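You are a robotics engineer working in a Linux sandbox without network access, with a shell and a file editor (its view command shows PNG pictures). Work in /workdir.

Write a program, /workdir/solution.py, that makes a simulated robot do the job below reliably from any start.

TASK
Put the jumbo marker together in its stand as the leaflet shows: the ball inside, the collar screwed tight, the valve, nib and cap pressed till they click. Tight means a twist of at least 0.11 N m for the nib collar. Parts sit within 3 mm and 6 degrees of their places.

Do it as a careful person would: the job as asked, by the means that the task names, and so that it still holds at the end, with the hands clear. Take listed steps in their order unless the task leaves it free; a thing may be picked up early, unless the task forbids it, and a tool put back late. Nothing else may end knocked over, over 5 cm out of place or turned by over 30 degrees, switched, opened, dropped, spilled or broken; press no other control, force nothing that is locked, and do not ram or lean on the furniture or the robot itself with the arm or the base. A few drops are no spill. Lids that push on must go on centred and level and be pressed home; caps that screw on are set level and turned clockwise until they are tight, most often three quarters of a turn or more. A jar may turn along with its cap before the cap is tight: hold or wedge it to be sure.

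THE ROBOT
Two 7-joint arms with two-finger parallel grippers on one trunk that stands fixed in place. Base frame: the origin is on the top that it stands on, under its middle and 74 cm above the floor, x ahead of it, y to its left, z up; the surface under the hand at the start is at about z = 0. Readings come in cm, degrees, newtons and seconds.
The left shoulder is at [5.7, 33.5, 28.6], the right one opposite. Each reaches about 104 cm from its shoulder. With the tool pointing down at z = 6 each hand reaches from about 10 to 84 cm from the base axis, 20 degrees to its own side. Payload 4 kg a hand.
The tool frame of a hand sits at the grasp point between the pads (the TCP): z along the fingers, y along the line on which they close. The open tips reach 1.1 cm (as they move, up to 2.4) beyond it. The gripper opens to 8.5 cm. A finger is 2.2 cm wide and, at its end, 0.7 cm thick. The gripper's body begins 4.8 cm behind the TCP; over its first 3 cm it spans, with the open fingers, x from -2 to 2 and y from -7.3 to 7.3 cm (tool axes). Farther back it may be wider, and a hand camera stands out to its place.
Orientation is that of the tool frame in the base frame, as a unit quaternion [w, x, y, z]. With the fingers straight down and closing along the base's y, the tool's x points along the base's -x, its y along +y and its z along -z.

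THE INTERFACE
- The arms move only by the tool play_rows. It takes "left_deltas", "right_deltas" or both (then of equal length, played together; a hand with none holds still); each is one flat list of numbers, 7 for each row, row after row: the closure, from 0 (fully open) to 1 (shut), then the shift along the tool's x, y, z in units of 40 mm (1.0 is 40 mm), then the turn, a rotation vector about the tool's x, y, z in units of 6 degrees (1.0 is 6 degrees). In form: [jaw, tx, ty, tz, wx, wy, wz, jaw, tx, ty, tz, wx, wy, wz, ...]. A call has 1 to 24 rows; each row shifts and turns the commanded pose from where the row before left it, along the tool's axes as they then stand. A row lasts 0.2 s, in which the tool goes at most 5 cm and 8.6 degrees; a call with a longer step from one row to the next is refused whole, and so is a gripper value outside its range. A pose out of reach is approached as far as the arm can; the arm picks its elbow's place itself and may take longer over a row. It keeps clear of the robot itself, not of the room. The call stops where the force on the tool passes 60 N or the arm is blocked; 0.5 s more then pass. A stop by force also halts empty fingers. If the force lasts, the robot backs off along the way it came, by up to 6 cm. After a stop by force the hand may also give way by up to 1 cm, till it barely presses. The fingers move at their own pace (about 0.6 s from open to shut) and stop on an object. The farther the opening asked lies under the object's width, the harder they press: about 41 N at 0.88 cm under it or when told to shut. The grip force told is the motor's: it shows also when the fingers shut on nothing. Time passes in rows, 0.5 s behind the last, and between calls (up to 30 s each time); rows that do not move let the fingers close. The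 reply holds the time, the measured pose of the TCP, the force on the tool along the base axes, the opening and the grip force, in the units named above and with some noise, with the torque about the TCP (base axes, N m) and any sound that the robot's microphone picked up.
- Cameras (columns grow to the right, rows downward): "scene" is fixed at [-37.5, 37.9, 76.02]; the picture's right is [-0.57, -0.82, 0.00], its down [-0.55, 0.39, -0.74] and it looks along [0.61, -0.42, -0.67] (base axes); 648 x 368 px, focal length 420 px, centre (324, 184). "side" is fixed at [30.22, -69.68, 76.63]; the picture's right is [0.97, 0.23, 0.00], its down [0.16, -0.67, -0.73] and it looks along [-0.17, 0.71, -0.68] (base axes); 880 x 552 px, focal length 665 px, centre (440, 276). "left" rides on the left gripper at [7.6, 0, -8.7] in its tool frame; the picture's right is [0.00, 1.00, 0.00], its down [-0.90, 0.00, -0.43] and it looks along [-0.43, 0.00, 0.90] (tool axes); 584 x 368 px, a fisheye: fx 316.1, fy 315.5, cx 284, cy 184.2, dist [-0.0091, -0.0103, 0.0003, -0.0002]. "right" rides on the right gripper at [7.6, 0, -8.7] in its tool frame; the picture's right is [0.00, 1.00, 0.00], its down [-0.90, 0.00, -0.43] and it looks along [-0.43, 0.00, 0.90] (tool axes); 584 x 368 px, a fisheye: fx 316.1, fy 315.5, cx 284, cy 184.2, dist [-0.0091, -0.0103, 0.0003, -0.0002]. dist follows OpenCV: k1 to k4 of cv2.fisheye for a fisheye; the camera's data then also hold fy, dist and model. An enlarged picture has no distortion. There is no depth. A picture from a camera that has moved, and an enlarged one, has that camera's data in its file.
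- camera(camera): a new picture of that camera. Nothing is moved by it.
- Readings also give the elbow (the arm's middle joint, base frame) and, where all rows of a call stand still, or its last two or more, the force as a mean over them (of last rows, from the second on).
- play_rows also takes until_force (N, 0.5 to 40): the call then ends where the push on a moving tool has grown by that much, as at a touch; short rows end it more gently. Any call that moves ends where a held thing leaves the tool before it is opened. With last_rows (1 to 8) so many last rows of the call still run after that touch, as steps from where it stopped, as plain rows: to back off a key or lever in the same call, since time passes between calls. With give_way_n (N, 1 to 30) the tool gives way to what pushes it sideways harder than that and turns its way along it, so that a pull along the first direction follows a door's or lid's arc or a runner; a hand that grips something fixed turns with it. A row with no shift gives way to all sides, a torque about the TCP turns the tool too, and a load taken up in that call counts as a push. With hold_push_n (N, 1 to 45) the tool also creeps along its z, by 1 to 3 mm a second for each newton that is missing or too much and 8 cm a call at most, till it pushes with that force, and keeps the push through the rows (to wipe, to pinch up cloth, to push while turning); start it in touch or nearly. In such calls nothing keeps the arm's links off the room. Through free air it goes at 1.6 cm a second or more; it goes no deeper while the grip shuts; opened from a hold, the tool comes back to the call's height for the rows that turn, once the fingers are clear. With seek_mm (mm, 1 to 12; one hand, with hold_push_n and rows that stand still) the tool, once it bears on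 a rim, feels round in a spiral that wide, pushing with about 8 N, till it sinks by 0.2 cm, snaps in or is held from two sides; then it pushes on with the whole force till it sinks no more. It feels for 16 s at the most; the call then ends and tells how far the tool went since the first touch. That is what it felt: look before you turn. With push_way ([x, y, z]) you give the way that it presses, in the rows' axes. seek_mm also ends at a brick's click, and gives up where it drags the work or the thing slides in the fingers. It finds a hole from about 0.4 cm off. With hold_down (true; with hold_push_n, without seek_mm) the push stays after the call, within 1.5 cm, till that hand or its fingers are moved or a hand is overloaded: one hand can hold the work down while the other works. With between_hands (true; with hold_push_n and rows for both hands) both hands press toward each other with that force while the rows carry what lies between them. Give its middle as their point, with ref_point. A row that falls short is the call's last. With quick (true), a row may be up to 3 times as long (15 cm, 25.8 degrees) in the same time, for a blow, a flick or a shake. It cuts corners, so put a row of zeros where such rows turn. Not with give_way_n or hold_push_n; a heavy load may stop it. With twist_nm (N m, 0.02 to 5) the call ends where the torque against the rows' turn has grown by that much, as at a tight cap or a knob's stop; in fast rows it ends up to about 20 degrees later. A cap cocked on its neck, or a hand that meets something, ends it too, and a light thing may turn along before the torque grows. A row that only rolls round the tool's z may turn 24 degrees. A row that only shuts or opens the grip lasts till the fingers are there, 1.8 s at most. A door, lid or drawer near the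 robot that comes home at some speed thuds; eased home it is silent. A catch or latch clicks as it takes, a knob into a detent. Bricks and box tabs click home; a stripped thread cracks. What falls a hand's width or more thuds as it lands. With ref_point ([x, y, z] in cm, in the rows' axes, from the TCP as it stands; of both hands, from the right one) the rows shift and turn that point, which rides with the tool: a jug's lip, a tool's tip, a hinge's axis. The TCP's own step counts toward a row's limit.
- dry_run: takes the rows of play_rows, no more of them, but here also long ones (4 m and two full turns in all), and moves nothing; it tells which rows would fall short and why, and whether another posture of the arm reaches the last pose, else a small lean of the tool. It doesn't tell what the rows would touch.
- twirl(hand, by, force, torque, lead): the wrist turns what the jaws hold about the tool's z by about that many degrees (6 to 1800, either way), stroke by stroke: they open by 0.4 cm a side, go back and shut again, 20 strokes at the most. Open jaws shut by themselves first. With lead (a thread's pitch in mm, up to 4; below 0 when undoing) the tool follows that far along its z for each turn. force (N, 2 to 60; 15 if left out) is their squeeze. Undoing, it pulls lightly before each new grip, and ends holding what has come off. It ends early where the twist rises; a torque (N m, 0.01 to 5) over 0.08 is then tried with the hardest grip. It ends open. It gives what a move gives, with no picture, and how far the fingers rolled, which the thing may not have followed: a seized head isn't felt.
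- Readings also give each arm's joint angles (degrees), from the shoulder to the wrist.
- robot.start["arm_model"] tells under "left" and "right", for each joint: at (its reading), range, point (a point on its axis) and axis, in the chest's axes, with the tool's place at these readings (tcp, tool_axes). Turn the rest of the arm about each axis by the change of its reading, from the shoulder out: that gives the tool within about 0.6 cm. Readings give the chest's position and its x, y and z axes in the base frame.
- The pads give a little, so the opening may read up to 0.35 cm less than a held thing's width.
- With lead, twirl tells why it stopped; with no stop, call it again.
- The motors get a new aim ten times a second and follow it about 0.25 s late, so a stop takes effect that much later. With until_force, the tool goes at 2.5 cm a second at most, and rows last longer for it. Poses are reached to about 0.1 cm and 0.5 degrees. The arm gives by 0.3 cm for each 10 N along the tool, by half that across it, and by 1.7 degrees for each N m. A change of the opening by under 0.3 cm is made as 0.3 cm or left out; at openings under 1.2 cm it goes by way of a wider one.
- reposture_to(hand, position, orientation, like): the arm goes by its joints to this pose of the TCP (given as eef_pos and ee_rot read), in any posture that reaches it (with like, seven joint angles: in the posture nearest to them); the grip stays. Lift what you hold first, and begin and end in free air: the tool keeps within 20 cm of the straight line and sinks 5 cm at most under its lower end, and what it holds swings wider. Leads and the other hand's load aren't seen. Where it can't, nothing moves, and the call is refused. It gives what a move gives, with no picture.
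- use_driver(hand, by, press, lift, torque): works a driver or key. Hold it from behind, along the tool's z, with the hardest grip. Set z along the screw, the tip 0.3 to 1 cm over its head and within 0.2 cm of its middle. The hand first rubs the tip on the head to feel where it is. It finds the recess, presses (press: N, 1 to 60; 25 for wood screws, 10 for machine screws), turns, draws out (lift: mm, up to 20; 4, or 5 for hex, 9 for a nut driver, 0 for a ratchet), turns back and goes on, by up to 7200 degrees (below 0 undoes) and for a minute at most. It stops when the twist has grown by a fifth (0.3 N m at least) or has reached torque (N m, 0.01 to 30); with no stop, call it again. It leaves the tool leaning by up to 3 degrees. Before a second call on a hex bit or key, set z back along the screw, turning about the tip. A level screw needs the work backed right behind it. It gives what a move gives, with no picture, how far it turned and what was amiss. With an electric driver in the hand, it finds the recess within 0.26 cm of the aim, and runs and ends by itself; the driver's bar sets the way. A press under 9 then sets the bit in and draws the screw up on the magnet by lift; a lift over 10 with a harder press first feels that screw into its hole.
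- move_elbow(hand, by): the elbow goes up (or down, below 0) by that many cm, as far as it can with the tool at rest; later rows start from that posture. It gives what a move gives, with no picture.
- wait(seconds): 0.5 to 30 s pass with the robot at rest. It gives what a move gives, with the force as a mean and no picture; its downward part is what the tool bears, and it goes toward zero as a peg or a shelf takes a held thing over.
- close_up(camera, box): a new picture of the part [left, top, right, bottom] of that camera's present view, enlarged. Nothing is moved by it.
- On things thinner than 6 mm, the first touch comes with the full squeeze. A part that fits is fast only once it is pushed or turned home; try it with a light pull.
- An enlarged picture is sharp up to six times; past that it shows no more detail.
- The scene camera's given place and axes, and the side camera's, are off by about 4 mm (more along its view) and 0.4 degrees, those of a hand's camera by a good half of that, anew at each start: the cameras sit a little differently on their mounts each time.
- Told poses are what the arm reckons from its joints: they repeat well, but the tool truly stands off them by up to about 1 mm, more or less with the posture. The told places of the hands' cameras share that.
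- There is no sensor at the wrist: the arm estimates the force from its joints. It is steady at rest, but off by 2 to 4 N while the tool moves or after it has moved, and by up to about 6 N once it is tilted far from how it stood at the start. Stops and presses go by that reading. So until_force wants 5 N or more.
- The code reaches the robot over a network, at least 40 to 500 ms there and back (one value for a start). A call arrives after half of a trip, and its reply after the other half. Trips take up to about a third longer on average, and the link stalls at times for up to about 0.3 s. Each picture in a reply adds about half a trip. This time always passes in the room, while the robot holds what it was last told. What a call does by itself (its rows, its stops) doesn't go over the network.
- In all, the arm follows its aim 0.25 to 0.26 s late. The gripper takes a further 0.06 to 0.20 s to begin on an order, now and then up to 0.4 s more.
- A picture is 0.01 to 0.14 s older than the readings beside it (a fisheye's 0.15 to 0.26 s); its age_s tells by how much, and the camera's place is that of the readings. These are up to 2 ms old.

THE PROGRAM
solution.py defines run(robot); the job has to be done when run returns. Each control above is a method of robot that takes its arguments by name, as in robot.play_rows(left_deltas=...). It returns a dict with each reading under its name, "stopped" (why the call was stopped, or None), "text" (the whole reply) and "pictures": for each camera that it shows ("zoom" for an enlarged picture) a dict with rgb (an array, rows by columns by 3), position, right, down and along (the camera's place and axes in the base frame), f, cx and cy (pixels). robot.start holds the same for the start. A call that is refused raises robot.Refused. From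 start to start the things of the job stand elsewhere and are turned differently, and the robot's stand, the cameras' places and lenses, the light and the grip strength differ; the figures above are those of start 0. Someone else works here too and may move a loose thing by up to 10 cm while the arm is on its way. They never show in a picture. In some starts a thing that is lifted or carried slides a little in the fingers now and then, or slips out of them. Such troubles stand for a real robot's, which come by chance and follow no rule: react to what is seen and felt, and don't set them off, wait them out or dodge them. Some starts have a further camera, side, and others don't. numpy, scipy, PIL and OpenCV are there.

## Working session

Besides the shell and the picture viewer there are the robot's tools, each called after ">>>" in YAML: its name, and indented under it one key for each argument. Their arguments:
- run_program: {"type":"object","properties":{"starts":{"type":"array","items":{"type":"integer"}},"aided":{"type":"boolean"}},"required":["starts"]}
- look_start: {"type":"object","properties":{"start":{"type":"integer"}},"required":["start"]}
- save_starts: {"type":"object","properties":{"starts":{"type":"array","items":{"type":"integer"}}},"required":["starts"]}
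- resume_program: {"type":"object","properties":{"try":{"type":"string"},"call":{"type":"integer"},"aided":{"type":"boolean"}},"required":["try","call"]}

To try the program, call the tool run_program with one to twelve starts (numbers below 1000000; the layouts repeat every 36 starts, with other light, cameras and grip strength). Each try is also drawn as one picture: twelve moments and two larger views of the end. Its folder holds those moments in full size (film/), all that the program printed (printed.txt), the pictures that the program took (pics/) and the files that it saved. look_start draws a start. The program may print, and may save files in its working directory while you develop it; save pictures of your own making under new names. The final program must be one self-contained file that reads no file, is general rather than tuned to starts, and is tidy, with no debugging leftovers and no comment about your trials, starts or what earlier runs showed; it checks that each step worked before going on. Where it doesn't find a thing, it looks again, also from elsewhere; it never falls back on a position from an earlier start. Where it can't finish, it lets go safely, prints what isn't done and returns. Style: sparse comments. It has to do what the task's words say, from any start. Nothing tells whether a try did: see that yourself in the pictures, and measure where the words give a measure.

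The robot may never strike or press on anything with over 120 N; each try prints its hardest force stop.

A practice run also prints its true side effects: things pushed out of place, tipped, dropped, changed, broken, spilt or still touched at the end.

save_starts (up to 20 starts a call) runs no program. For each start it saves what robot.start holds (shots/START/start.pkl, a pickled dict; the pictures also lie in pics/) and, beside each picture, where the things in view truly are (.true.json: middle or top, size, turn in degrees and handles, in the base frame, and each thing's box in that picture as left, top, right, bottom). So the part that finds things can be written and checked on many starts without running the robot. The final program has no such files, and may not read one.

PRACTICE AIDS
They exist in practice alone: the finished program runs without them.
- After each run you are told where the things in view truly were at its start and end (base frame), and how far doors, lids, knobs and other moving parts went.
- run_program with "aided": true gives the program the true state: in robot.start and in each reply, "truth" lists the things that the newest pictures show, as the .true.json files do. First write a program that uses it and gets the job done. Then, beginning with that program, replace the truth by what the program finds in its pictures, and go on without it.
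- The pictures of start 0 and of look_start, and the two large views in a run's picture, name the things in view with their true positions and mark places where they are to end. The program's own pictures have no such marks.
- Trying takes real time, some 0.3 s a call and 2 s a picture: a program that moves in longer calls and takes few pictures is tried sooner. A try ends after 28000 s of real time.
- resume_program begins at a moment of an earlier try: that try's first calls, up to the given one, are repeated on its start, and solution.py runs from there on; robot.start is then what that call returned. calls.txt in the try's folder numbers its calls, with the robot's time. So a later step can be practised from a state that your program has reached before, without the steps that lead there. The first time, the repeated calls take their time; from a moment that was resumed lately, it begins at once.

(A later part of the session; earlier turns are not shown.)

View /tmp/a.png

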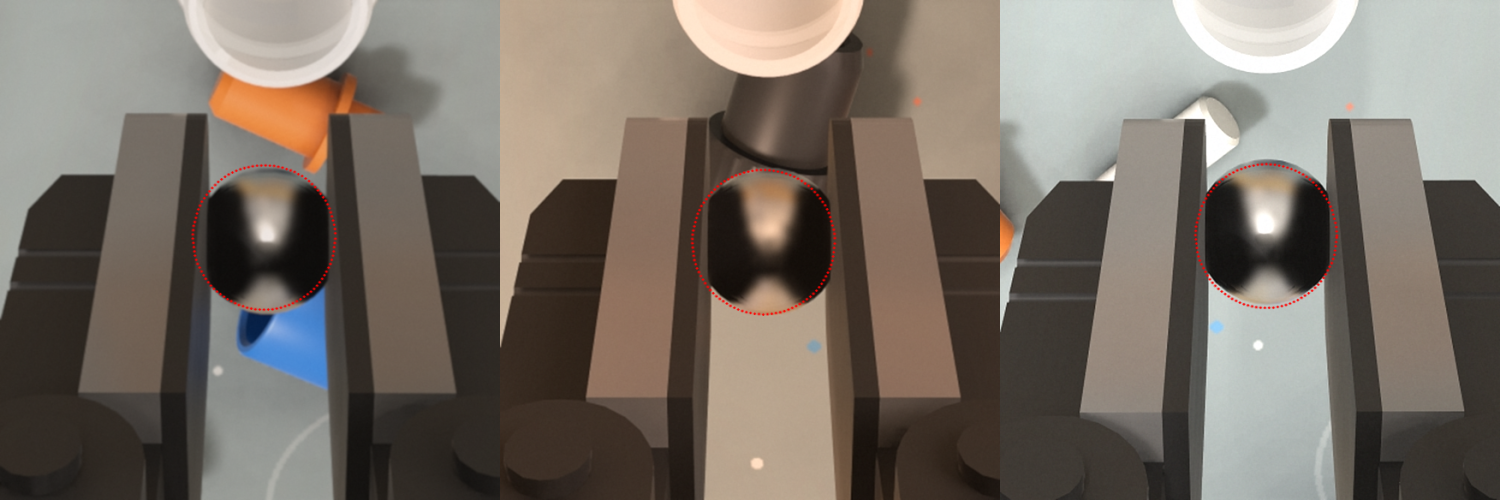

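```bash
cd /workdir && cat tools/mk.sh && wc -l src/*.py && cat src/kin.py
```

```text
#!/bin/bash
# mk.sh [extra dev files]: builds the development solution.py
cd /workdir; cat src/kin.py src/vis.py src/cell.py src/plan.py src/job.py "$@" src/dbg.py > solution.py; python3 -m py_compile solution.py
  194 src/cell.py
   60 src/dbg.py
  722 src/job.py
  317 src/kin.py
  119 src/plan.py
  386 src/vis.py
 1798 total
"""Puts the jumbo marker together: ball, valve, collar, nib, cap. Lengths in cm."""
import math
from collections import namedtuple
from contextlib import contextmanager, suppress
from copy import copy
from itertools import product

import cv2
import numpy as np
from scipy.linalg import block_diag
from scipy.spatial.transform import Rotation

UP = np.array([0.0, 0.0, 1.0])
HANDS = ("left", "right")
OTHER = {"left": "right", "right": "left"}
FULL_GAP = 8.53
LENS = np.array([7.6, 0.0, -8.7])
LENS_WAY = np.array([-0.43, 0.0, 0.903])

Goal = namedtuple("Goal", "p r cost onward note posture", defaults=(0.0, (), None, None))


class Trouble(Exception):
    pass


class NoWay(Trouble):
    pass


# ---------------------------------------------------------------- geometry

def unit(v):
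    v = np.asarray(v, float)
    return v / np.linalg.norm(v, axis=-1, keepdims=True)


def heading(azimuth, elevation=0.0):
    a, e = math.radians(azimuth), math.radians(elevation)
    return np.array([math.cos(a) * math.cos(e), math.sin(a) * math.cos(e), math.sin(e)])


def azimuth_of(v):
    return math.degrees(math.atan2(v[1], v[0]))


def angle_between(a, b):
    return math.degrees(math.acos(np.clip(unit(a) @ unit(b), -1, 1)))


def spin(axis, degrees):
    return Rotation.from_rotvec(unit(axis) * math.radians(degrees)).as_matrix()


def swing(a, b):
    """The shortest rotation that takes direction a to direction b."""
    n = np.cross(a, b)
    return spin(n, angle_between(a, b)) if np.linalg.norm(n) > 1e-9 else np.eye(3)


def frame(z, x=None):
    z = unit(z)
    x = np.eye(3)[np.argmin(abs(z))] if x is None else np.asarray(x, float)
    x = unit(x - z * (x @ z))
    return np.column_stack([x, np.cross(z, x), z])


def flat(v):
    return np.array([v[0], v[1], 0.0])


def turns(axis, angles):
    k = np.cross(np.eye(3), axis)
    return np.eye(3) + np.sin(angles)[:, None, None] * k + (1 - np.cos(angles))[:, None, None] * (k @ k)


def wrap(a):
    return (a + np.pi) % (2 * np.pi) - np.pi


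# ---------------------------------------------------------------- the robot's shape

def tip_reach(gap):
    return float(np.interp(gap, [0, 3, 5, 7, 8.5], [2.4, 2.38, 2.15, 1.7, 1.1]))


def hand_spheres(gap):
    """Rows of x, y, z, radius in the tool frame."""
    g, tip = gap / 2, tip_reach(gap)
    knuckle = np.interp(gap, [0, 3, 8.5], [5.5, 5.9, 6.4]), np.interp(gap, [0, 3, 8.5], [-6.3, -7.1, -8.9])
    s = [(x, k * (g + 0.35), tip - 0.35, 0.36) for k in (-1, 1) for x in (-0.75, 0, 0.75)]
    s += [(x, k * (g + y), tip - 0.05, 0.05) for k in (-1, 1) for x in (-1.05, 1.05) for y in (0.05, 0.65)]
    s += [(x, k * (g + 0.68), tip - z, 0.7) for k in (-1, 1) for x in (-0.45, 0.45) for z in (1.25, 2.2, 3.1)]
    for k in (-1, 1):
        s += [(x, k * (g + y), tip - z, 0.95) for x in (-0.55, 0.55) for y, z in ((0.8, 4.4), (2.4, 5.0))]
        s += [(0, k * (knuckle[0] * t + (g + 2.4) * (1 - t)), knuckle[1] * t + (tip - 5) * (1 - t), 1.45)
              for t in (0.35, 0.7, 1)]
        s += [(0, k * (g / 2 + 1.1), -5.6, 2.0), (0, k * 2.2, -7.8, 2.4), (-4.3, k * 0.6, -9.4, 1.7),
              (5.5, k * 2.7, -15.2, 2.3)]
    s += [(0, 0, z, 4.1) for z in (-12.5, -16, -19.5, -23)]
    s += [(-4.3, 0, -11.2, 2.0), (8.0, 0, -9.9, 2.1), (5.0, 0, -11.5, 1.2), (5.5, 0, -15.2, 2.3)]
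    return np.array(s, float)


class Arm:
    """Kinematics from the robot's arm model. Joint angles in radians, many postures at once."""

    def __init__(self, model, chest):
        self.limits = np.radians(model["range"])
        self.axes, self.points = unit(model["axis"]), np.array(model["point"]) + chest
        self.tcp, self.tool = np.array(model["tcp"]) + chest, np.array(model["tool_axes"]).T
        self.tool = Rotation.from_matrix(self.tool).as_matrix()
        p, r, points, axes = self.forward(-np.radians(model["at"])[None])
        self.tcp, self.tool, self.points, self.axes = p[0], r[0], points[0], axes[0]
        self.signs = np.sign([a[1] if i % 2 else a[2] for i, a in enumerate(self.axes)])
        self.foot = flat(self.points[0])
        self.shoulder = self.foot + UP * self.points[1, 2]
        self.upper, self.fore, self.hand = np.diff([*self.points[[1, 3, 5], 2], self.tcp[2]])

    def forward(self, q):
        r, t = np.tile(np.eye(3), (len(q), 1, 1)), np.zeros((len(q), 3))
        points, axes = np.empty((len(q), 7, 3)), np.empty((len(q), 7, 3))
        for i in range(7):
            points[:, i], axes[:, i] = r @ self.points[i] + t, r @ self.axes[i]
            r = r @ turns(self.axes[i], q[:, i])
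            t = points[:, i] - r @ self.points[i]
        return r @ self.tcp + t, r @ self.tool, points, axes

    def refine(self, q, p, r, steps=4):
        for step in range(steps + 1):
            at, rot, points, axes = self.forward(q)
            miss = np.hstack([p - at, 30 * Rotation.from_matrix(r @ rot.transpose(0, 2, 1)).as_rotvec()])
            if step == steps:
                return q, np.linalg.norm(miss, axis=1) < 0.1
            jac = np.concatenate([np.cross(axes, at[:, None] - points), 30 * axes], 2)
            q = q + (jac @ np.linalg.solve(jac.transpose(0, 2, 1) @ jac + 0.05 * np.eye(6), miss[..., None]))[..., 0]

    def postures(self, p, r):
        """Postures that reach a pose, all round the elbow's circle."""
        line = p - r[:, 2] * self.hand - self.shoulder
        d = np.linalg.norm(line)
        bend = (d * d - self.upper ** 2 - self.fore ** 2) / (2 * self.upper * self.fore)
        if not math.cos(self.limits[3, 1]) < bend < 0.97:
            return np.empty((0, 7))
        along = (d * d + self.upper ** 2 - self.fore ** 2) / (2 * d)
        ring, swivel = frame(line, UP + [1e-3, 0, 0]), np.radians(np.arange(-84, 85, 12))[:, None]
        out = np.cos(swivel) * ring[:, 0] + np.sin(swivel) * ring[:, 1]
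        upper = unit(along * ring[:, 2] + math.sqrt(self.upper ** 2 - along ** 2) * out)
        hinge = unit(np.cross(upper, line))
        first = np.stack([np.cross(hinge, upper), hinge, upper], 2)
        last = (first @ spin([0, 1, 0], math.degrees(math.acos(bend)))).transpose(0, 2, 1) @ r @ self.tool.T

        def both_ways(m):
            a = np.stack([np.arctan2(m[:, 1, 2], m[:, 0, 2]), np.arccos(np.clip(m[:, 2, 2], -1, 1)),
                          np.arctan2(m[:, 2, 1], -m[:, 2, 0])], 1)
            return a, a * [1, -1, 1] + [np.pi, 0, np.pi]

        elbow = np.full((len(swivel), 1), math.acos(bend))
        q = np.vstack([np.hstack([a, elbow, b]) for a in both_ways(first) for b in both_ways(last)])
        q = wrap(q * self.signs)
        q = q[self.slack(q) > 0]
        if len(q):
            q, reached = self.refine(q, p, r, 3)
            q = q[reached]
        return q

    def slack(self, q):
        """Degrees left to the nearest joint limit."""
        return np.degrees(np.minimum(q - self.limits[:, 0], self.limits[:, 1] - q).min(1))

    def spheres(self, q, tool_spheres):
        p, r, points, _ = self.forward(q)
        joints = points[:, [1, 3, 5]]
        links = [(0, 0.25, 5.3), (0, 0.42, 5.0), (0, 0.6, 5.0), (0, 0.8, 5.6), (1, 0, 7.0), (1, 0.25, 5.5),
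                 (1, 0.45, 4.5), (1, 0.65, 4.2), (1, 0.82, 4.8), (1, 1, 5.8)]
        arm = np.stack([joints[:, i] * (1 - t) + joints[:, i + 1] * t for i, t, _ in links], 1)
        hand = p[:, None] + tool_spheres[:, :3] @ r.transpose(0, 2, 1)
        return arm, np.array([link[2] for link in links]), hand


class Obstacles:
    """Boxes, capsules and cylinders to keep clear of."""

    def __init__(self, *others):
        self.boxes = [b for o in others for b in o.boxes]
        self.capsules = [c for o in others for c in o.capsules]
        self.cylinders = [c for o in others for c in o.cylinders]

    def box(self, centre, axes, half, margin=0.0):
        self.boxes.append((np.asarray(centre, float), axes, np.asarray(half, float), margin))

    def capsule(self, a, b, radius):
        self.capsules.append((np.asarray(a, float), np.asarray(b, float) - a + 1e-6, radius))

    def cylinder(self, a, b, radius):
        self.cylinders.append(((a + b) / 2, unit(b - a), np.linalg.norm(b - a) / 2, radius))

    def distance(self, points):
        shape, points = points.shape[:-1], points.reshape(-1, 3)
        best = np.full(len(points), 1e3)
        for centre, axes, half, margin in self.boxes:
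            d = abs((points - centre) @ axes) - half
            out = np.maximum(d, 0)
            inside = np.minimum(np.maximum(np.maximum(d[:, 0], d[:, 1]), d[:, 2]), 0)
            best = np.minimum(best, np.sqrt(np.einsum("ij,ij->i", out, out)) + inside - margin)
        for a, way, radius in self.capsules:
            d = points - a
            d = d - np.clip(d @ way / (way @ way), 0, 1)[:, None] * way
            best = np.minimum(best, np.sqrt(np.einsum("ij,ij->i", d, d)) - radius)
        for middle, axis, half, radius in self.cylinders:
            d = points - middle
            along = d @ axis
            side, end = np.sqrt(abs(np.einsum("ij,ij->i", d, d) - along ** 2)) - radius, abs(along) - half
            best = np.minimum(best, np.hypot(np.maximum(side, 0), np.maximum(end, 0)) + np.minimum(np.maximum(side, end), 0))
        return best.reshape(shape)

    def clearance(self, centres, radii):
        return (self.distance(centres) - radii).min(-1)

    def passing(self, a, b):
        """How near the straight line from a to b comes."""
        return self.distance(np.linspace(a, b, 40)).min(0)


class Space:
    """Where one arm may go, with a given hand shape, among given obstacles."""

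    def __init__(self, arm, obstacles, tool_spheres):
        self.arm, self.obstacles, self.tool_spheres = arm, obstacles, tool_spheres
        self.column = Obstacles()
        self.column.capsule(arm.foot, arm.shoulder, 5.2)
        self.column.capsule(arm.shoulder, arm.shoulder, 7.4)

    def hand_clearance(self, p, r):
        hand = p[..., None, :] + self.tool_spheres[:, :3] @ np.swapaxes(r, -1, -2)
        return Obstacles(self.obstacles, self.column).clearance(hand, self.tool_spheres[:, 3])

    def arm_clearance(self, q):
        links, radii, hand = self.arm.spheres(q, self.tool_spheres)
        big = self.tool_spheres[:, 3] > 1.6
        own = np.linalg.norm(hand[:, big, None] - links[:, None, :4], axis=-1)
        own = (own - self.tool_spheres[big, 3, None] - radii[:4]).min((1, 2))
        return np.minimum.reduce([self.obstacles.clearance(links, radii) - 1.0, own,
                                  self.column.clearance(links[:, 5:], radii[5:])])

    def clearance(self, q):
        return np.minimum(self.arm_clearance(q), self.hand_clearance(*self.arm.forward(q)[:2]))

    def postures(self, p, r, onward=()):
        """The clear postures for a pose from which the onward poses are in reach too, and how awkward each is."""
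        q = self.arm.postures(p, r)
        if not len(q):
            return q, np.empty(0)
        room, spare = self.arm_clearance(q), self.arm.slack(q)
        for pose in onward:
            then, reached = self.arm.refine(q, *pose)
            room = np.minimum(room, np.where(reached, self.arm_clearance(then), -1))
            spare = np.minimum(spare, self.arm.slack(then))
        cost = np.maximum(0, 6 - room) * 0.5 + np.maximum(0, 20 - spare) * 0.1 + abs(q[:, 0]) * 0.4
        cost += np.maximum(0, 0.3 - abs(q[:, 5])) * 6 + (q[:, 5] < 0) * 1.0 + abs(q[:, 2]) * 0.3
        good = (room > 0.3) & (spare > 4)
        return q[good], cost[good]

    def ranked(self, goals, start, room=0.5, count=4):
        """The goals that can be reached, each with its best posture and its full cost; the cheapest come first."""
        found = []
        for goal in sorted(goals, key=lambda goal: goal.cost):
            if len(found) >= count and goal.cost + 1.5 > found[0].cost:
                break
            if self.hand_clearance(goal.p, goal.r) > room:
                q, cost = self.postures(goal.p, goal.r, goal.onward)
                if len(q):
                    cost = cost + goal.cost + 0.4 * np.linalg.norm(q - start, axis=1)
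                    found.append(goal._replace(cost=cost.min(), posture=q[cost.argmin()]))
                    found.sort(key=lambda goal: goal.cost)
        return found

    def route(self, start, goal, rng, tries=400):
        """Postures to pass through so that straight moves of the joints stay clear; None if there are none."""
        ends = self.clearance(np.array([start, goal])) - 0.15
        lever = np.array([1, 1, 0.8, 0.9, 0.5, 0.5, 0.2])

        def free(a, b):
            q = np.linspace(a, b, int(abs((b - a) * lever).sum() / 0.035) + 2)
            need = np.minimum.reduce([np.full(len(q), 2.0)] + [
                end + 3.0 * np.linalg.norm((q - at) * lever, axis=1) for end, at in zip(ends, (start, goal))])
            for some in (slice(None, None, 7), slice(None)):
                if (self.clearance(q[some]) < need[some]).any():
                    return False
            return True

        if free(start, goal):
            return [goal]
        low = np.maximum(np.minimum(start, goal) - 0.9, self.arm.limits[:, 0] + 0.1)
        high = np.minimum(np.maximum(start, goal) + 0.9, self.arm.limits[:, 1] - 0.1)
        trees = [[start]], [[goal]]

        def nearest(tree, q):
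            return min(tree, key=lambda branch: np.linalg.norm((branch[-1] - q) * lever))

        for k in range(tries):
            mine, theirs = trees[k % 2], trees[1 - k % 2]
            q = rng.uniform(low, high)
            branch = nearest(mine, q)
            q = branch[-1] + (q - branch[-1]) * min(1, rng.uniform(0.2, 0.9) / np.linalg.norm((q - branch[-1]) * lever))
            if not free(branch[-1], q):
                continue
            mine.append(branch + [q])
            rest = nearest(theirs, q)
            if free(q, rest[-1]):
                path = (mine[-1] + rest[::-1])[::1 - 2 * (k % 2)]
                short, i = [], 0
                while i < len(path) - 1:
                    i = next(j for j in range(len(path) - 1, i, -1) if j == i + 1 or free(path[i], path[j]))
                    short.append(path[i])
                return short
        return None
```

```bash
cd /workdir && cat src/vis.py
```

```text
# ---------------------------------------------------------------- pictures

class View:
    """A picture with its camera; hidden marks what fingers cover."""

    def __init__(self, picture, offset=np.zeros(3)):
        self.rgb = picture["rgb"]
        self.axes = np.column_stack([picture["right"], picture["down"], picture["along"]])
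        self.axes = Rotation.from_matrix(self.axes).as_matrix()
        self.at = picture["position"] + self.axes @ offset
        self.focal = np.array([picture["f"], picture.get("fy", picture["f"])])
        self.centre = np.array([picture["cx"], picture["cy"]]) - 0.5
        self.bend = picture["dist"] if picture.get("model") == "fisheye" else None
        self.size = np.array(self.rgb.shape[1::-1])
        self.hidden = np.zeros(self.rgb.shape[:2], np.uint8)
        self.keys = {}

    def project(self, points):
        p = (np.asarray(points, float) - self.at) @ self.axes
        if self.bend is None:
            return p[..., :2] / np.maximum(p[..., 2:], 0.5) * self.focal + self.centre
        r = np.linalg.norm(p[..., :2], axis=-1, keepdims=True) + 1e-9
        t = np.arctan2(r, p[..., 2:])
        t = t * (1 + sum(k * np.minimum(t, 1.4) ** (2 * i + 2) for i, k in enumerate(self.bend)))
        return p[..., :2] / r * t * self.focal + self.centre

    def scale(self, point):
        """Pixels to a cm at this point."""
        across = frame(point - self.at)[:, :2].T * 0.1
        return math.sqrt(abs(np.linalg.det(self.project(point + across) - self.project(point)))) * 10

    def shows(self, point, radius):
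        return bool(np.isfinite(self.sample("white", self.project(point + radius * np.vstack([np.eye(3), -np.eye(3)])))).all())

    def hide(self, pieces, grow=0.0):
        for piece in pieces:
            piece = piece[(piece - self.at) @ self.axes[:, 2] > 1]
            if len(piece) > 2:
                hull = cv2.convexHull(np.int32(np.clip(self.project(piece), -9000, 9000)))
                cv2.fillConvexPoly(self.hidden, hull, 1)
                if grow:
                    cv2.polylines(self.hidden, [hull], True, 1, int(2 * grow * self.scale(piece.mean(0))) + 1)

    def key(self, name):
        """An image that is high where the colour is of this kind; a clear edge is a step of about 1."""
        if name not in self.keys:
            r, g, b = cv2.split(cv2.GaussianBlur(np.float32(self.rgb), (0, 0), 0.8))
            total = r + g + b + 30
            self.keys[name] = {"orange": lambda: (2 * r - g - b) / total * 4.5,
                               "blue": lambda: (b - r) / total * 6,
                               "dark": lambda: -np.log(np.maximum(r, g) + 15) * 2.8,
                               "white": lambda: np.log(np.minimum(g, b) + 15) * 4.5,
                               "wood": lambda: (r - b) / total * 6}[name]()
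        return self.keys[name]

    def sample(self, name, pixels):
        """The key at these pixels, nan where it cannot be seen."""
        grid = np.float32(pixels.reshape(len(pixels), -1, 2))
        value = cv2.remap(self.key(name), grid, None, cv2.INTER_LINEAR, borderMode=cv2.BORDER_REPLICATE)
        value[cv2.remap(self.hidden, grid, None, cv2.INTER_NEAREST, borderValue=1) > 0] = np.nan
        return value.reshape(pixels.shape[:-1])


class Shape:
    """A thing made of convex pieces, round about its z.

    Keys are those that may fall at its outline, profiles list heights and radii, rest is its slope as it lies.
    """

    def __init__(self, keys, *profiles, rest=0.0):
        self.keys, self.profiles, self.rest = keys, profiles, rest
        t = np.linspace(0, 2 * np.pi, 40, endpoint=False)
        self.pieces = [np.vstack([np.stack([r * np.cos(t), r * np.sin(t), h + 0 * t], 1) for h, r in profile])
                       for profile in profiles]
        self.length, self.radius = np.vstack(profiles).max(0)

    def placed(self, foot, axis):
        return [foot + piece @ frame(axis).T for piece in self.pieces]

    def above(self, height):
        return Shape(self.keys, *[[(max(h, height), r) for h, r in profile]
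                                    for profile in self.profiles if profile[-1][0] > height])

    def posed(self, middle, axis, score=0.0):
        return Pose(middle - unit(axis) * self.length / 2, axis, score)

    def middle(self, pose):
        return pose.at(self.length / 2)


def sphere(keys, radius):
    return Shape(keys, [(radius * (1 - math.cos(t)), radius * math.sin(t)) for t in np.linspace(0, np.pi, 15)])


PALE = "white", "blue"
VALVE = Shape(("orange",), [(0, 0.585), (0.2, 0.772), (2.2, 0.772)], [(2.2, 1.015), (2.4, 1.015)],
              [(2.4, 0.597), (3.34, 0.597), (3.4, 0.54)], rest=6.6)
COLLAR = Shape(("dark",), [(0, 1.335), (0.045, 1.38), (1.64, 1.38), (1.7, 1.315)],
               [(1.7, 1.082), (3.63, 1.082), (4.0, 0.957)], rest=-8.6)
NIB = Shape(PALE, [(0, 0.495), (0.105, 0.595), (3.05, 0.595), (3.35, 0.52), (3.57, 0.33), (3.65, 0.05)])
CAP = Shape(("blue",), [(0, 1.37), (0.035, 1.402), (4.7, 1.402), (4.92, 1.24)])
BARREL = Shape(PALE, [(0, 1.31), (5.12, 1.31), (5.27, 1.265)], [(5.27, 1.05), (6.31, 1.05), (6.5, 0.985)])
# The ball is a mirror: dark between the pads or in the barrel; in the open, a pale patch shows within its rim.
BALL, DARK_BALL, GLINT = sphere(("dark", "white", "blue", "wood"), 0.6), sphere(("dark",), 0.6), sphere(PALE, 0.48)
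BOARD_TOP, BLOCK_TOP, MOUTH = 1.2, 2.4, 13.0
LEVELS = 0.0, BOARD_TOP, BLOCK_TOP
BLUENESS = {"orange": (-9, -1.3), "dark": (-0.75, 0.75), "white": (-0.75, 0.75), "blue": (0.9, 9)}


def outline(view, pieces, spacing):
    """Points on the outline of convex pieces, and the outward normals there in the picture."""
    pixels = [view.project(piece) for piece in pieces]
    hulls = [cv2.convexHull(np.float32(u), returnPoints=False)[:, 0] for u in pixels]
    found = []
    for i, (piece, u, hull) in enumerate(zip(pieces, pixels, hulls)):
        after = np.roll(hull, -1)
        edge = u[after] - u[hull]
        length = np.linalg.norm(edge, axis=1) + 1e-9
        run = np.cumsum(length)
        at = np.arange(spacing / 2, run[-1], spacing)
        k = np.searchsorted(run, at)
        t = (1 - (run[k] - at) / length[k])[:, None]
        points = piece[hull[k]] * (1 - t) + piece[after[k]] * t
        normals = edge[k, ::-1] * [1, -1] / length[k, None]
        beyond, keep = view.project(points) + normals * 1.5, np.ones(len(k), bool)
        for j, (v, other) in enumerate(zip(pixels, hulls)):
            if j != i:
                side = (v[np.roll(other, -1)] - v[other])[:, ::-1] * [1, -1]
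                keep &= (beyond @ side.T > (v[other] * side).sum(1)).any(1)
        found.append((points[keep], normals[keep]))
    return np.vstack([f[0] for f in found]), np.vstack([f[1] for f in found])


def edges(view, keys, pixels, normals, reach):
    """How far along each normal a key falls most steeply, and by how much."""
    steps = np.arange(-int(reach) - 4, int(reach) + 5)
    line = pixels[:, None] + steps[:, None] * normals[:, None]
    profile = np.mean([[view.sample(key, line + k * normals[:, None, ::-1] * [1, -1]) for key in keys] for k in (-1.2, 0, 1.2)], 0)
    fall = np.nan_to_num(profile[..., :-4] + profile[..., 1:-3] - profile[..., 3:-1] - profile[..., 4:]).max(0) * 0.6
    steps = steps[2:-2]
    peak = (fall[:, 1:-1] >= fall[:, :-2]) & (fall[:, 1:-1] >= fall[:, 2:])
    liking = np.sqrt(np.maximum(fall[:, 1:-1], 0)) * peak * np.exp(-0.5 * (steps[1:-1] / reach) ** 2)
    k, rows = liking.argmax(1) + 1, np.arange(len(pixels))
    before, top, after = fall[rows, k - 1], fall[rows, k], fall[rows, k + 1]
    shift = steps[k] + np.clip(0.5 * (before - after) / (before - 2 * top + after - 1e-9), -1, 1)
    seen = np.isfinite(profile[0, :, len(steps) // 2:len(steps) // 2 + 5]).all(1)
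    return shift, np.clip(top, 0, 1) * (liking.max(1) > 0) * seen, seen


class Pose:
    """Where a round thing is: the middle of its lower end, and the way to its upper end."""

    def __init__(self, foot, axis, score=0.0):
        self.foot, self.axis, self.score = np.asarray(foot, float), unit(axis), score

    def at(self, height):
        return self.foot + self.axis * height

    def moved(self, p, r):
        return Pose(p + r @ self.foot, r @ self.axis, self.score)

    def seen_from(self, p, r):
        return Pose(r.T @ (self.foot - p), r.T @ self.axis, self.score)


def lattice(first, second, reach, step=0.1):
    grid = np.arange(-reach, reach + step / 2, step)
    return (grid[:, None, None] * first + grid[:, None] * second).reshape(-1, 3)


def contrast(view, keys, pixels, side):
    """How clearly a key falls across these pixels, from -0.5 to 1; nan where they cannot be seen."""
    return np.clip(np.max([view.sample(key, pixels - side) - view.sample(key, pixels + side) for key in keys], 0), -0.5, 1)


def slid(views, shape, pose, shifts):
    """The pose with the shift that puts its outline best on the pictures."""
    middle, score = shape.middle(pose), 0
    for view in views:
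        scale = view.scale(middle)
        points, normals = outline(view, shape.placed(pose.foot, pose.axis), 0.2 * scale)
        pixels = view.project(points) + (view.project(middle + shifts) - view.project(middle))[:, None]
        step = contrast(view, shape.keys, pixels, normals * max(0.13 * scale, 1.5))
        score += np.nansum(step, 1) / (np.isfinite(step).sum(1) + 0.15 * len(points))
    return Pose(pose.foot + shifts[score.argmax()], pose.axis, score.max() / len(views))


def across(view, point, reach, step):
    return lattice(*frame(point - view.at)[:, :2].T, reach, step)


def best_of(poses):
    return max(poses, key=lambda pose: pose.score)


def fit(views, shape, pose, stiffness, reach=0.4):
    """Refines a pose on the outlines. stiffness(pose) gives rows on (shift, turn) and what they should come to."""
    # Cameras are a little off, so the thing may slip in each picture, at a price.
    size, slips, price = 6 + 3 * len(views), [], [np.eye(6) * 1e-3]
    for view in views:
        ray = shape.middle(pose) - view.at
        slips.append(slid([view], shape, pose, across(view, pose.foot, reach, 0.08)).foot - pose.foot)
        price.append(frame(ray) / np.square([0.002, 0.002, 0.02]) @ frame(ray).T / (ray @ ray))
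    slips, price = np.array(slips), block_diag(*price)
    for reach in (0.3, 0.25, 0.2, 0.15, 0.12, 0.08, 0.05, 0.05):
        middle, hits = shape.middle(pose), []
        held, wanted = stiffness(pose)
        normal, target = price.copy(), -price[:, 6:] @ slips.ravel()
        normal[:6, :6] += held.T @ held
        target[:6] += held.T @ wanted
        for i, (view, slip) in enumerate(zip(views, slips)):
            scale = view.scale(middle)
            points, normals = outline(view, shape.placed(pose.foot + slip, pose.axis), max(2.0, 0.05 * scale))
            pixels = view.project(points)
            span = max(2.5, reach * scale)
            shift, weight, seen = edges(view, shape.keys, pixels, normals, span)
            grad = np.stack([((view.project(points + 0.01 * e) - pixels) * normals).sum(1) for e in np.eye(3)], 1) * 100 / scale
            rows = np.zeros((len(points), size))
            rows[:, :3], rows[:, 3:6], rows[:, 6 + 3 * i:9 + 3 * i] = grad, np.cross(points - middle - slip, grad), grad
            weight = weight / (1 + (shift / (0.4 * span)) ** 2) ** 2 / max(0.06, 3 / scale) ** 2
            normal += rows.T @ (rows * weight[:, None])
            target += rows.T @ (shift / scale * weight)
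            hits.append(((abs(shift) < max(1.0, 0.025 * scale)) & (weight > 0)).sum() / (seen.sum() + 5))
        step = np.linalg.solve(normal, target)
        turn = Rotation.from_rotvec(step[3:6]).as_matrix()
        pose = Pose(middle + step[:3] + turn @ (pose.foot - middle), turn @ pose.axis, (min(hits) + np.mean(hits)) / 2)
        slips += step[6:].reshape(-1, 3)
    return pose


def tied(shape, anchor, ways, give, lean):
    """Springs that hold a pose near an anchor: give (cm) along the columns of ways, lean (degrees) about them."""
    def stiffness(pose):
        rows = np.kron(np.eye(2), ways.T) / np.concatenate([give, np.radians(lean)])[:, None]
        miss = shape.middle(anchor) - shape.middle(pose)
        return rows, rows @ np.concatenate([miss, np.cross(pose.axis, anchor.axis)])
    return stiffness


def directions(step):
    return [heading(a, e) for e in np.arange(-90, 91, step)
            for a in np.linspace(0, 360, max(1, round(360 / step * math.cos(math.radians(e)))), endpoint=False)]


def crossing(rays, guess, doubt):
    """The point nearest to rays (eye, point); a guess, doubted by so many cm along x, y and z, steadies it."""
    normal = np.diag(0.01 / np.square(doubt))
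    target = normal @ guess
    for eye, point in rays:
        across = np.eye(3) - np.outer(unit(point - eye), unit(point - eye))
        normal, target = normal + across, target + across @ point
    return np.linalg.solve(normal, target)


def way_round(views, shape, pose):
    """How much better, up to 1, the pictures show the ends where the pose has them than the other way round."""
    steps = [], []
    for view in views:
        own = fit([view], shape, pose, tied(shape, pose, frame(pose.foot - view.at), [9, 9, 0.3], [1, 1, 9]))
        scale, rivals = view.scale(own.foot), (own, shape.posed(shape.middle(own), -own.axis))
        lines = [outline(view, shape.placed(rival.foot, rival.axis), 1.0) for rival in rivals]
        pixels = [view.project(points) for points, _ in lines]
        apart = np.linalg.norm(pixels[0][:, None] - pixels[1], axis=-1)
        for k in (0, 1):
            differs = apart.min(1 - k) > 0.055 * scale
            if differs.any():
                steps[k].extend(contrast(view, shape.keys, pixels[k][differs], lines[k][1][differs] * max(0.04 * scale, 1.5)))
    mine, rival = (np.nansum(step) / (np.isfinite(step).sum() + 10) for step in steps)
    return mine - rival


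def refined(views, shape, pose, hinge=None):
    """A fit that turns freely only about a hinge, if there is one; a single view allows only turns on the table."""
    hinge = UP if len(views) == 1 else hinge
    lean = 30 if hinge is None else 0.5
    return fit(views, shape, pose, tied(shape, pose, frame(UP if hinge is None else hinge), [1, 1, 0.5], [lean, lean, 30]))


def likeliest(views, shape, guesses, reach, hinge=None):
    """The best pose within reach of some guesses, whose scores count toward them."""
    rough = []
    for guess in guesses:
        near = shape.middle(guess)
        seen = [slid([view], shape, guess, across(view, near, reach, 0.2)) for view in views]
        middle = crossing([(view.at, shape.middle(pose)) for view, pose in zip(views, seen)], near, (5, 5, 0.5))
        rough.append(shape.posed(middle, guess.axis, np.mean([pose.score for pose in seen]) + guess.score))
    rough.sort(key=lambda pose: -pose.score)
    return refined(views, shape, best_of(refined(views, shape, pose, hinge) for pose in rough[:4]), hinge)


def locate(views, shape, near, reach):
    """The pose of a thing that lies any way round near a point, most likely flat; its lowest point is set on the ground."""
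    guesses = [shape.posed(near, heading(a, shape.rest), 0.04) for a in range(0, 360, 10)]
    pose = likeliest(views, shape, guesses + [shape.posed(near, axis) for axis in directions(20)], reach)
    if way_round(views, shape, pose) < 0:
        pose = refined(views, shape, shape.posed(shape.middle(pose), -pose.axis))
    over = np.vstack(shape.placed(pose.foot, pose.axis))[:, 2].min() - np.array(LEVELS)
    over = over[abs(over).argmin()]
    return Pose(pose.foot - UP * over, pose.axis, pose.score) if abs(over) < 0.35 else pose


def spots(view, shape, grid):
    """Points of a level grid, 0.25 cm apart, where a patch of the shape's colour and size stands out; the clearest first."""
    def disc(width):
        return cv2.getStructuringElement(cv2.MORPH_ELLIPSE, (int(width * 4) | 1,) * 2)

    pixels = view.project(grid)
    key, blueness = view.sample(shape.keys[0], pixels), view.sample("blue", pixels)
    key = np.float32(np.where(np.isfinite(key), key, np.nanmedian(key)))
    core = cv2.GaussianBlur(cv2.erode(cv2.GaussianBlur(key, (0, 0), 1), disc(0.8 * shape.radius)), (0, 0), 2 * shape.radius)
    rise = core - cv2.GaussianBlur(cv2.morphologyEx(key, cv2.MORPH_OPEN, disc(2 * shape.radius + 2)), (0, 0), 2)
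    low, high = BLUENESS[shape.keys[0]]
    rise = np.where((blueness > low) & (blueness < high), rise, 0)
    peak = (rise == cv2.dilate(rise, disc(4))) & (rise > 0.3)
    return grid[peak][np.argsort(-rise[peak])]


def block_of(xs, ys, zs):
    return np.stack(np.meshgrid(xs, ys, zs, indexing="ij"), -1).reshape(-1, 3).astype(float)


def finger_pieces(gap):
    """The gripper as convex pieces in the tool frame."""
    g, tip = gap / 2, tip_reach(gap)
    pieces = [block_of((-2, 2), (-4.2, 4.2), (-4.8, -10)), block_of((-3.8, 3.8), (-3.8, 3.8), (-10, -30))]
    for k in (-1, 1):
        pieces += [block_of((-1.1, 1.1), (k * g, k * (g + 0.72)), (tip, tip - 3.75)),
                   block_of((-0.75, 0.75), (k * (g + 0.7), k * (g + 1.38)), (tip - 0.6, tip - 4.2)),
                   np.vstack([block_of((-1.5, 1.5), (k * g, k * (g + 1.5)), (tip - 3.75,)),
                              block_of((-1.5, 1.5), (k * (g + 3.1),), (tip - 4.5,)),
                              block_of((-2, 2), (k * 0.5, k * 7.2), (-7, -9.5))])]
    return pieces


def mount_error(view, p, r, gap):
    """How far a hand's camera sits off its told place, in its own axes, by the light strips on the open fingers."""
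    g, tip = gap / 2, tip_reach(gap)
    marks = [((1.1, k * (g + y), tip - z), (0, k * out, 0)) for k in (-1, 1)
             for y, out, first in ((0.18, -1, 0.5), (0.72, 1, 1.2)) for z in np.linspace(first, 3.5, 14)]
    marks += [((1.1, k * (g + y), tip - 3.75), (0, 0, -1)) for k in (-1, 1) for y in np.linspace(0.28, 0.62, 8)]
    points, outward = p + np.array([m[0] for m in marks]) @ r.T, np.array([m[1] for m in marks]) @ r.T
    pixels = view.project(points)
    normals = unit(view.project(points + 0.01 * np.cross(outward, r[:, 0])) - pixels)[:, ::-1] * [1, -1]
    normals *= np.sign(((view.project(points + 0.01 * outward) - pixels) * normals).sum(1))[:, None]
    grid = np.arange(-0.77, 0.78, 0.07)
    shifts = block_of(grid, grid, grid)
    tried = view.project(points + shifts[:, None])
    step = view.sample("white", tried - 2 * normals) - view.sample("white", tried + 2 * normals)
    score = np.nan_to_num(np.clip(step, -1, 1.5)).mean(1)
    shift = shifts[score.argmax()]
    for _ in range(5):
        pixels = view.project(points + shift)
        miss, weight, _ = edges(view, ("white",), pixels, normals, 2.5)
        rows = np.stack([((view.project(points + shift + 0.01 * e) - pixels) * normals).sum(1) for e in np.eye(3)], 1) * 100
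        weight = weight / (1 + miss ** 2)
        shift = shift + np.linalg.solve(rows.T @ (rows * weight[:, None]) + np.eye(3), rows.T @ (miss * weight))
    return -shift @ view.axes if score.max() > 1.0 else np.zeros(3)


def rim_marks(corners, sign):
    """Points along a chain of corners, each with the level way from it to the side where wood is."""
    marks = []
    for a, b in zip(np.array(corners[:-1], float), np.array(corners[1:], float)):
        count = int(np.linalg.norm(b - a) / 1.5) + 1
        marks += [(a + (b - a) * (k + 0.5) / count, sign * unit(np.cross(b - a, UP))) for k in range(count)]
    return np.array(marks)


def placement(views, marks, guess, spans, step):
    """The x, y and yaw near a guess at which marks lie best on the edges of wood, and how well."""
    best, spans = np.array(guess, float), np.array(spans, float)
    while True:
        steps = np.array([step, step, step * 2.5])
        tried = best + block_of(*(np.arange(-n, n + 1) for n in np.ceil(spans / steps))) * steps
        rotations, score, seen = turns(UP, np.radians(tried[:, 2])), 0, 0.15 * len(marks)
        points = marks[:, 0] @ rotations.transpose(0, 2, 1) + (tried * [1, 1, 0])[:, None]
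        side = marks[:, 1] @ rotations.transpose(0, 2, 1) * max(0.75 * step, 0.3)
        for view in views:
            rise = view.sample("wood", view.project(points + side)) - view.sample("wood", view.project(points - side))
            score, seen = score + np.nan_to_num(np.clip(rise, -0.3, 0.8)).sum(1) / 0.8, seen + np.isfinite(rise).sum(1)
        score = score / np.maximum(seen, 0.6 * len(marks))
        best, spans, step = tried[score.argmax()], steps * 1.5, step * 0.4
        if step < 0.06:
            return best, score.max()
```

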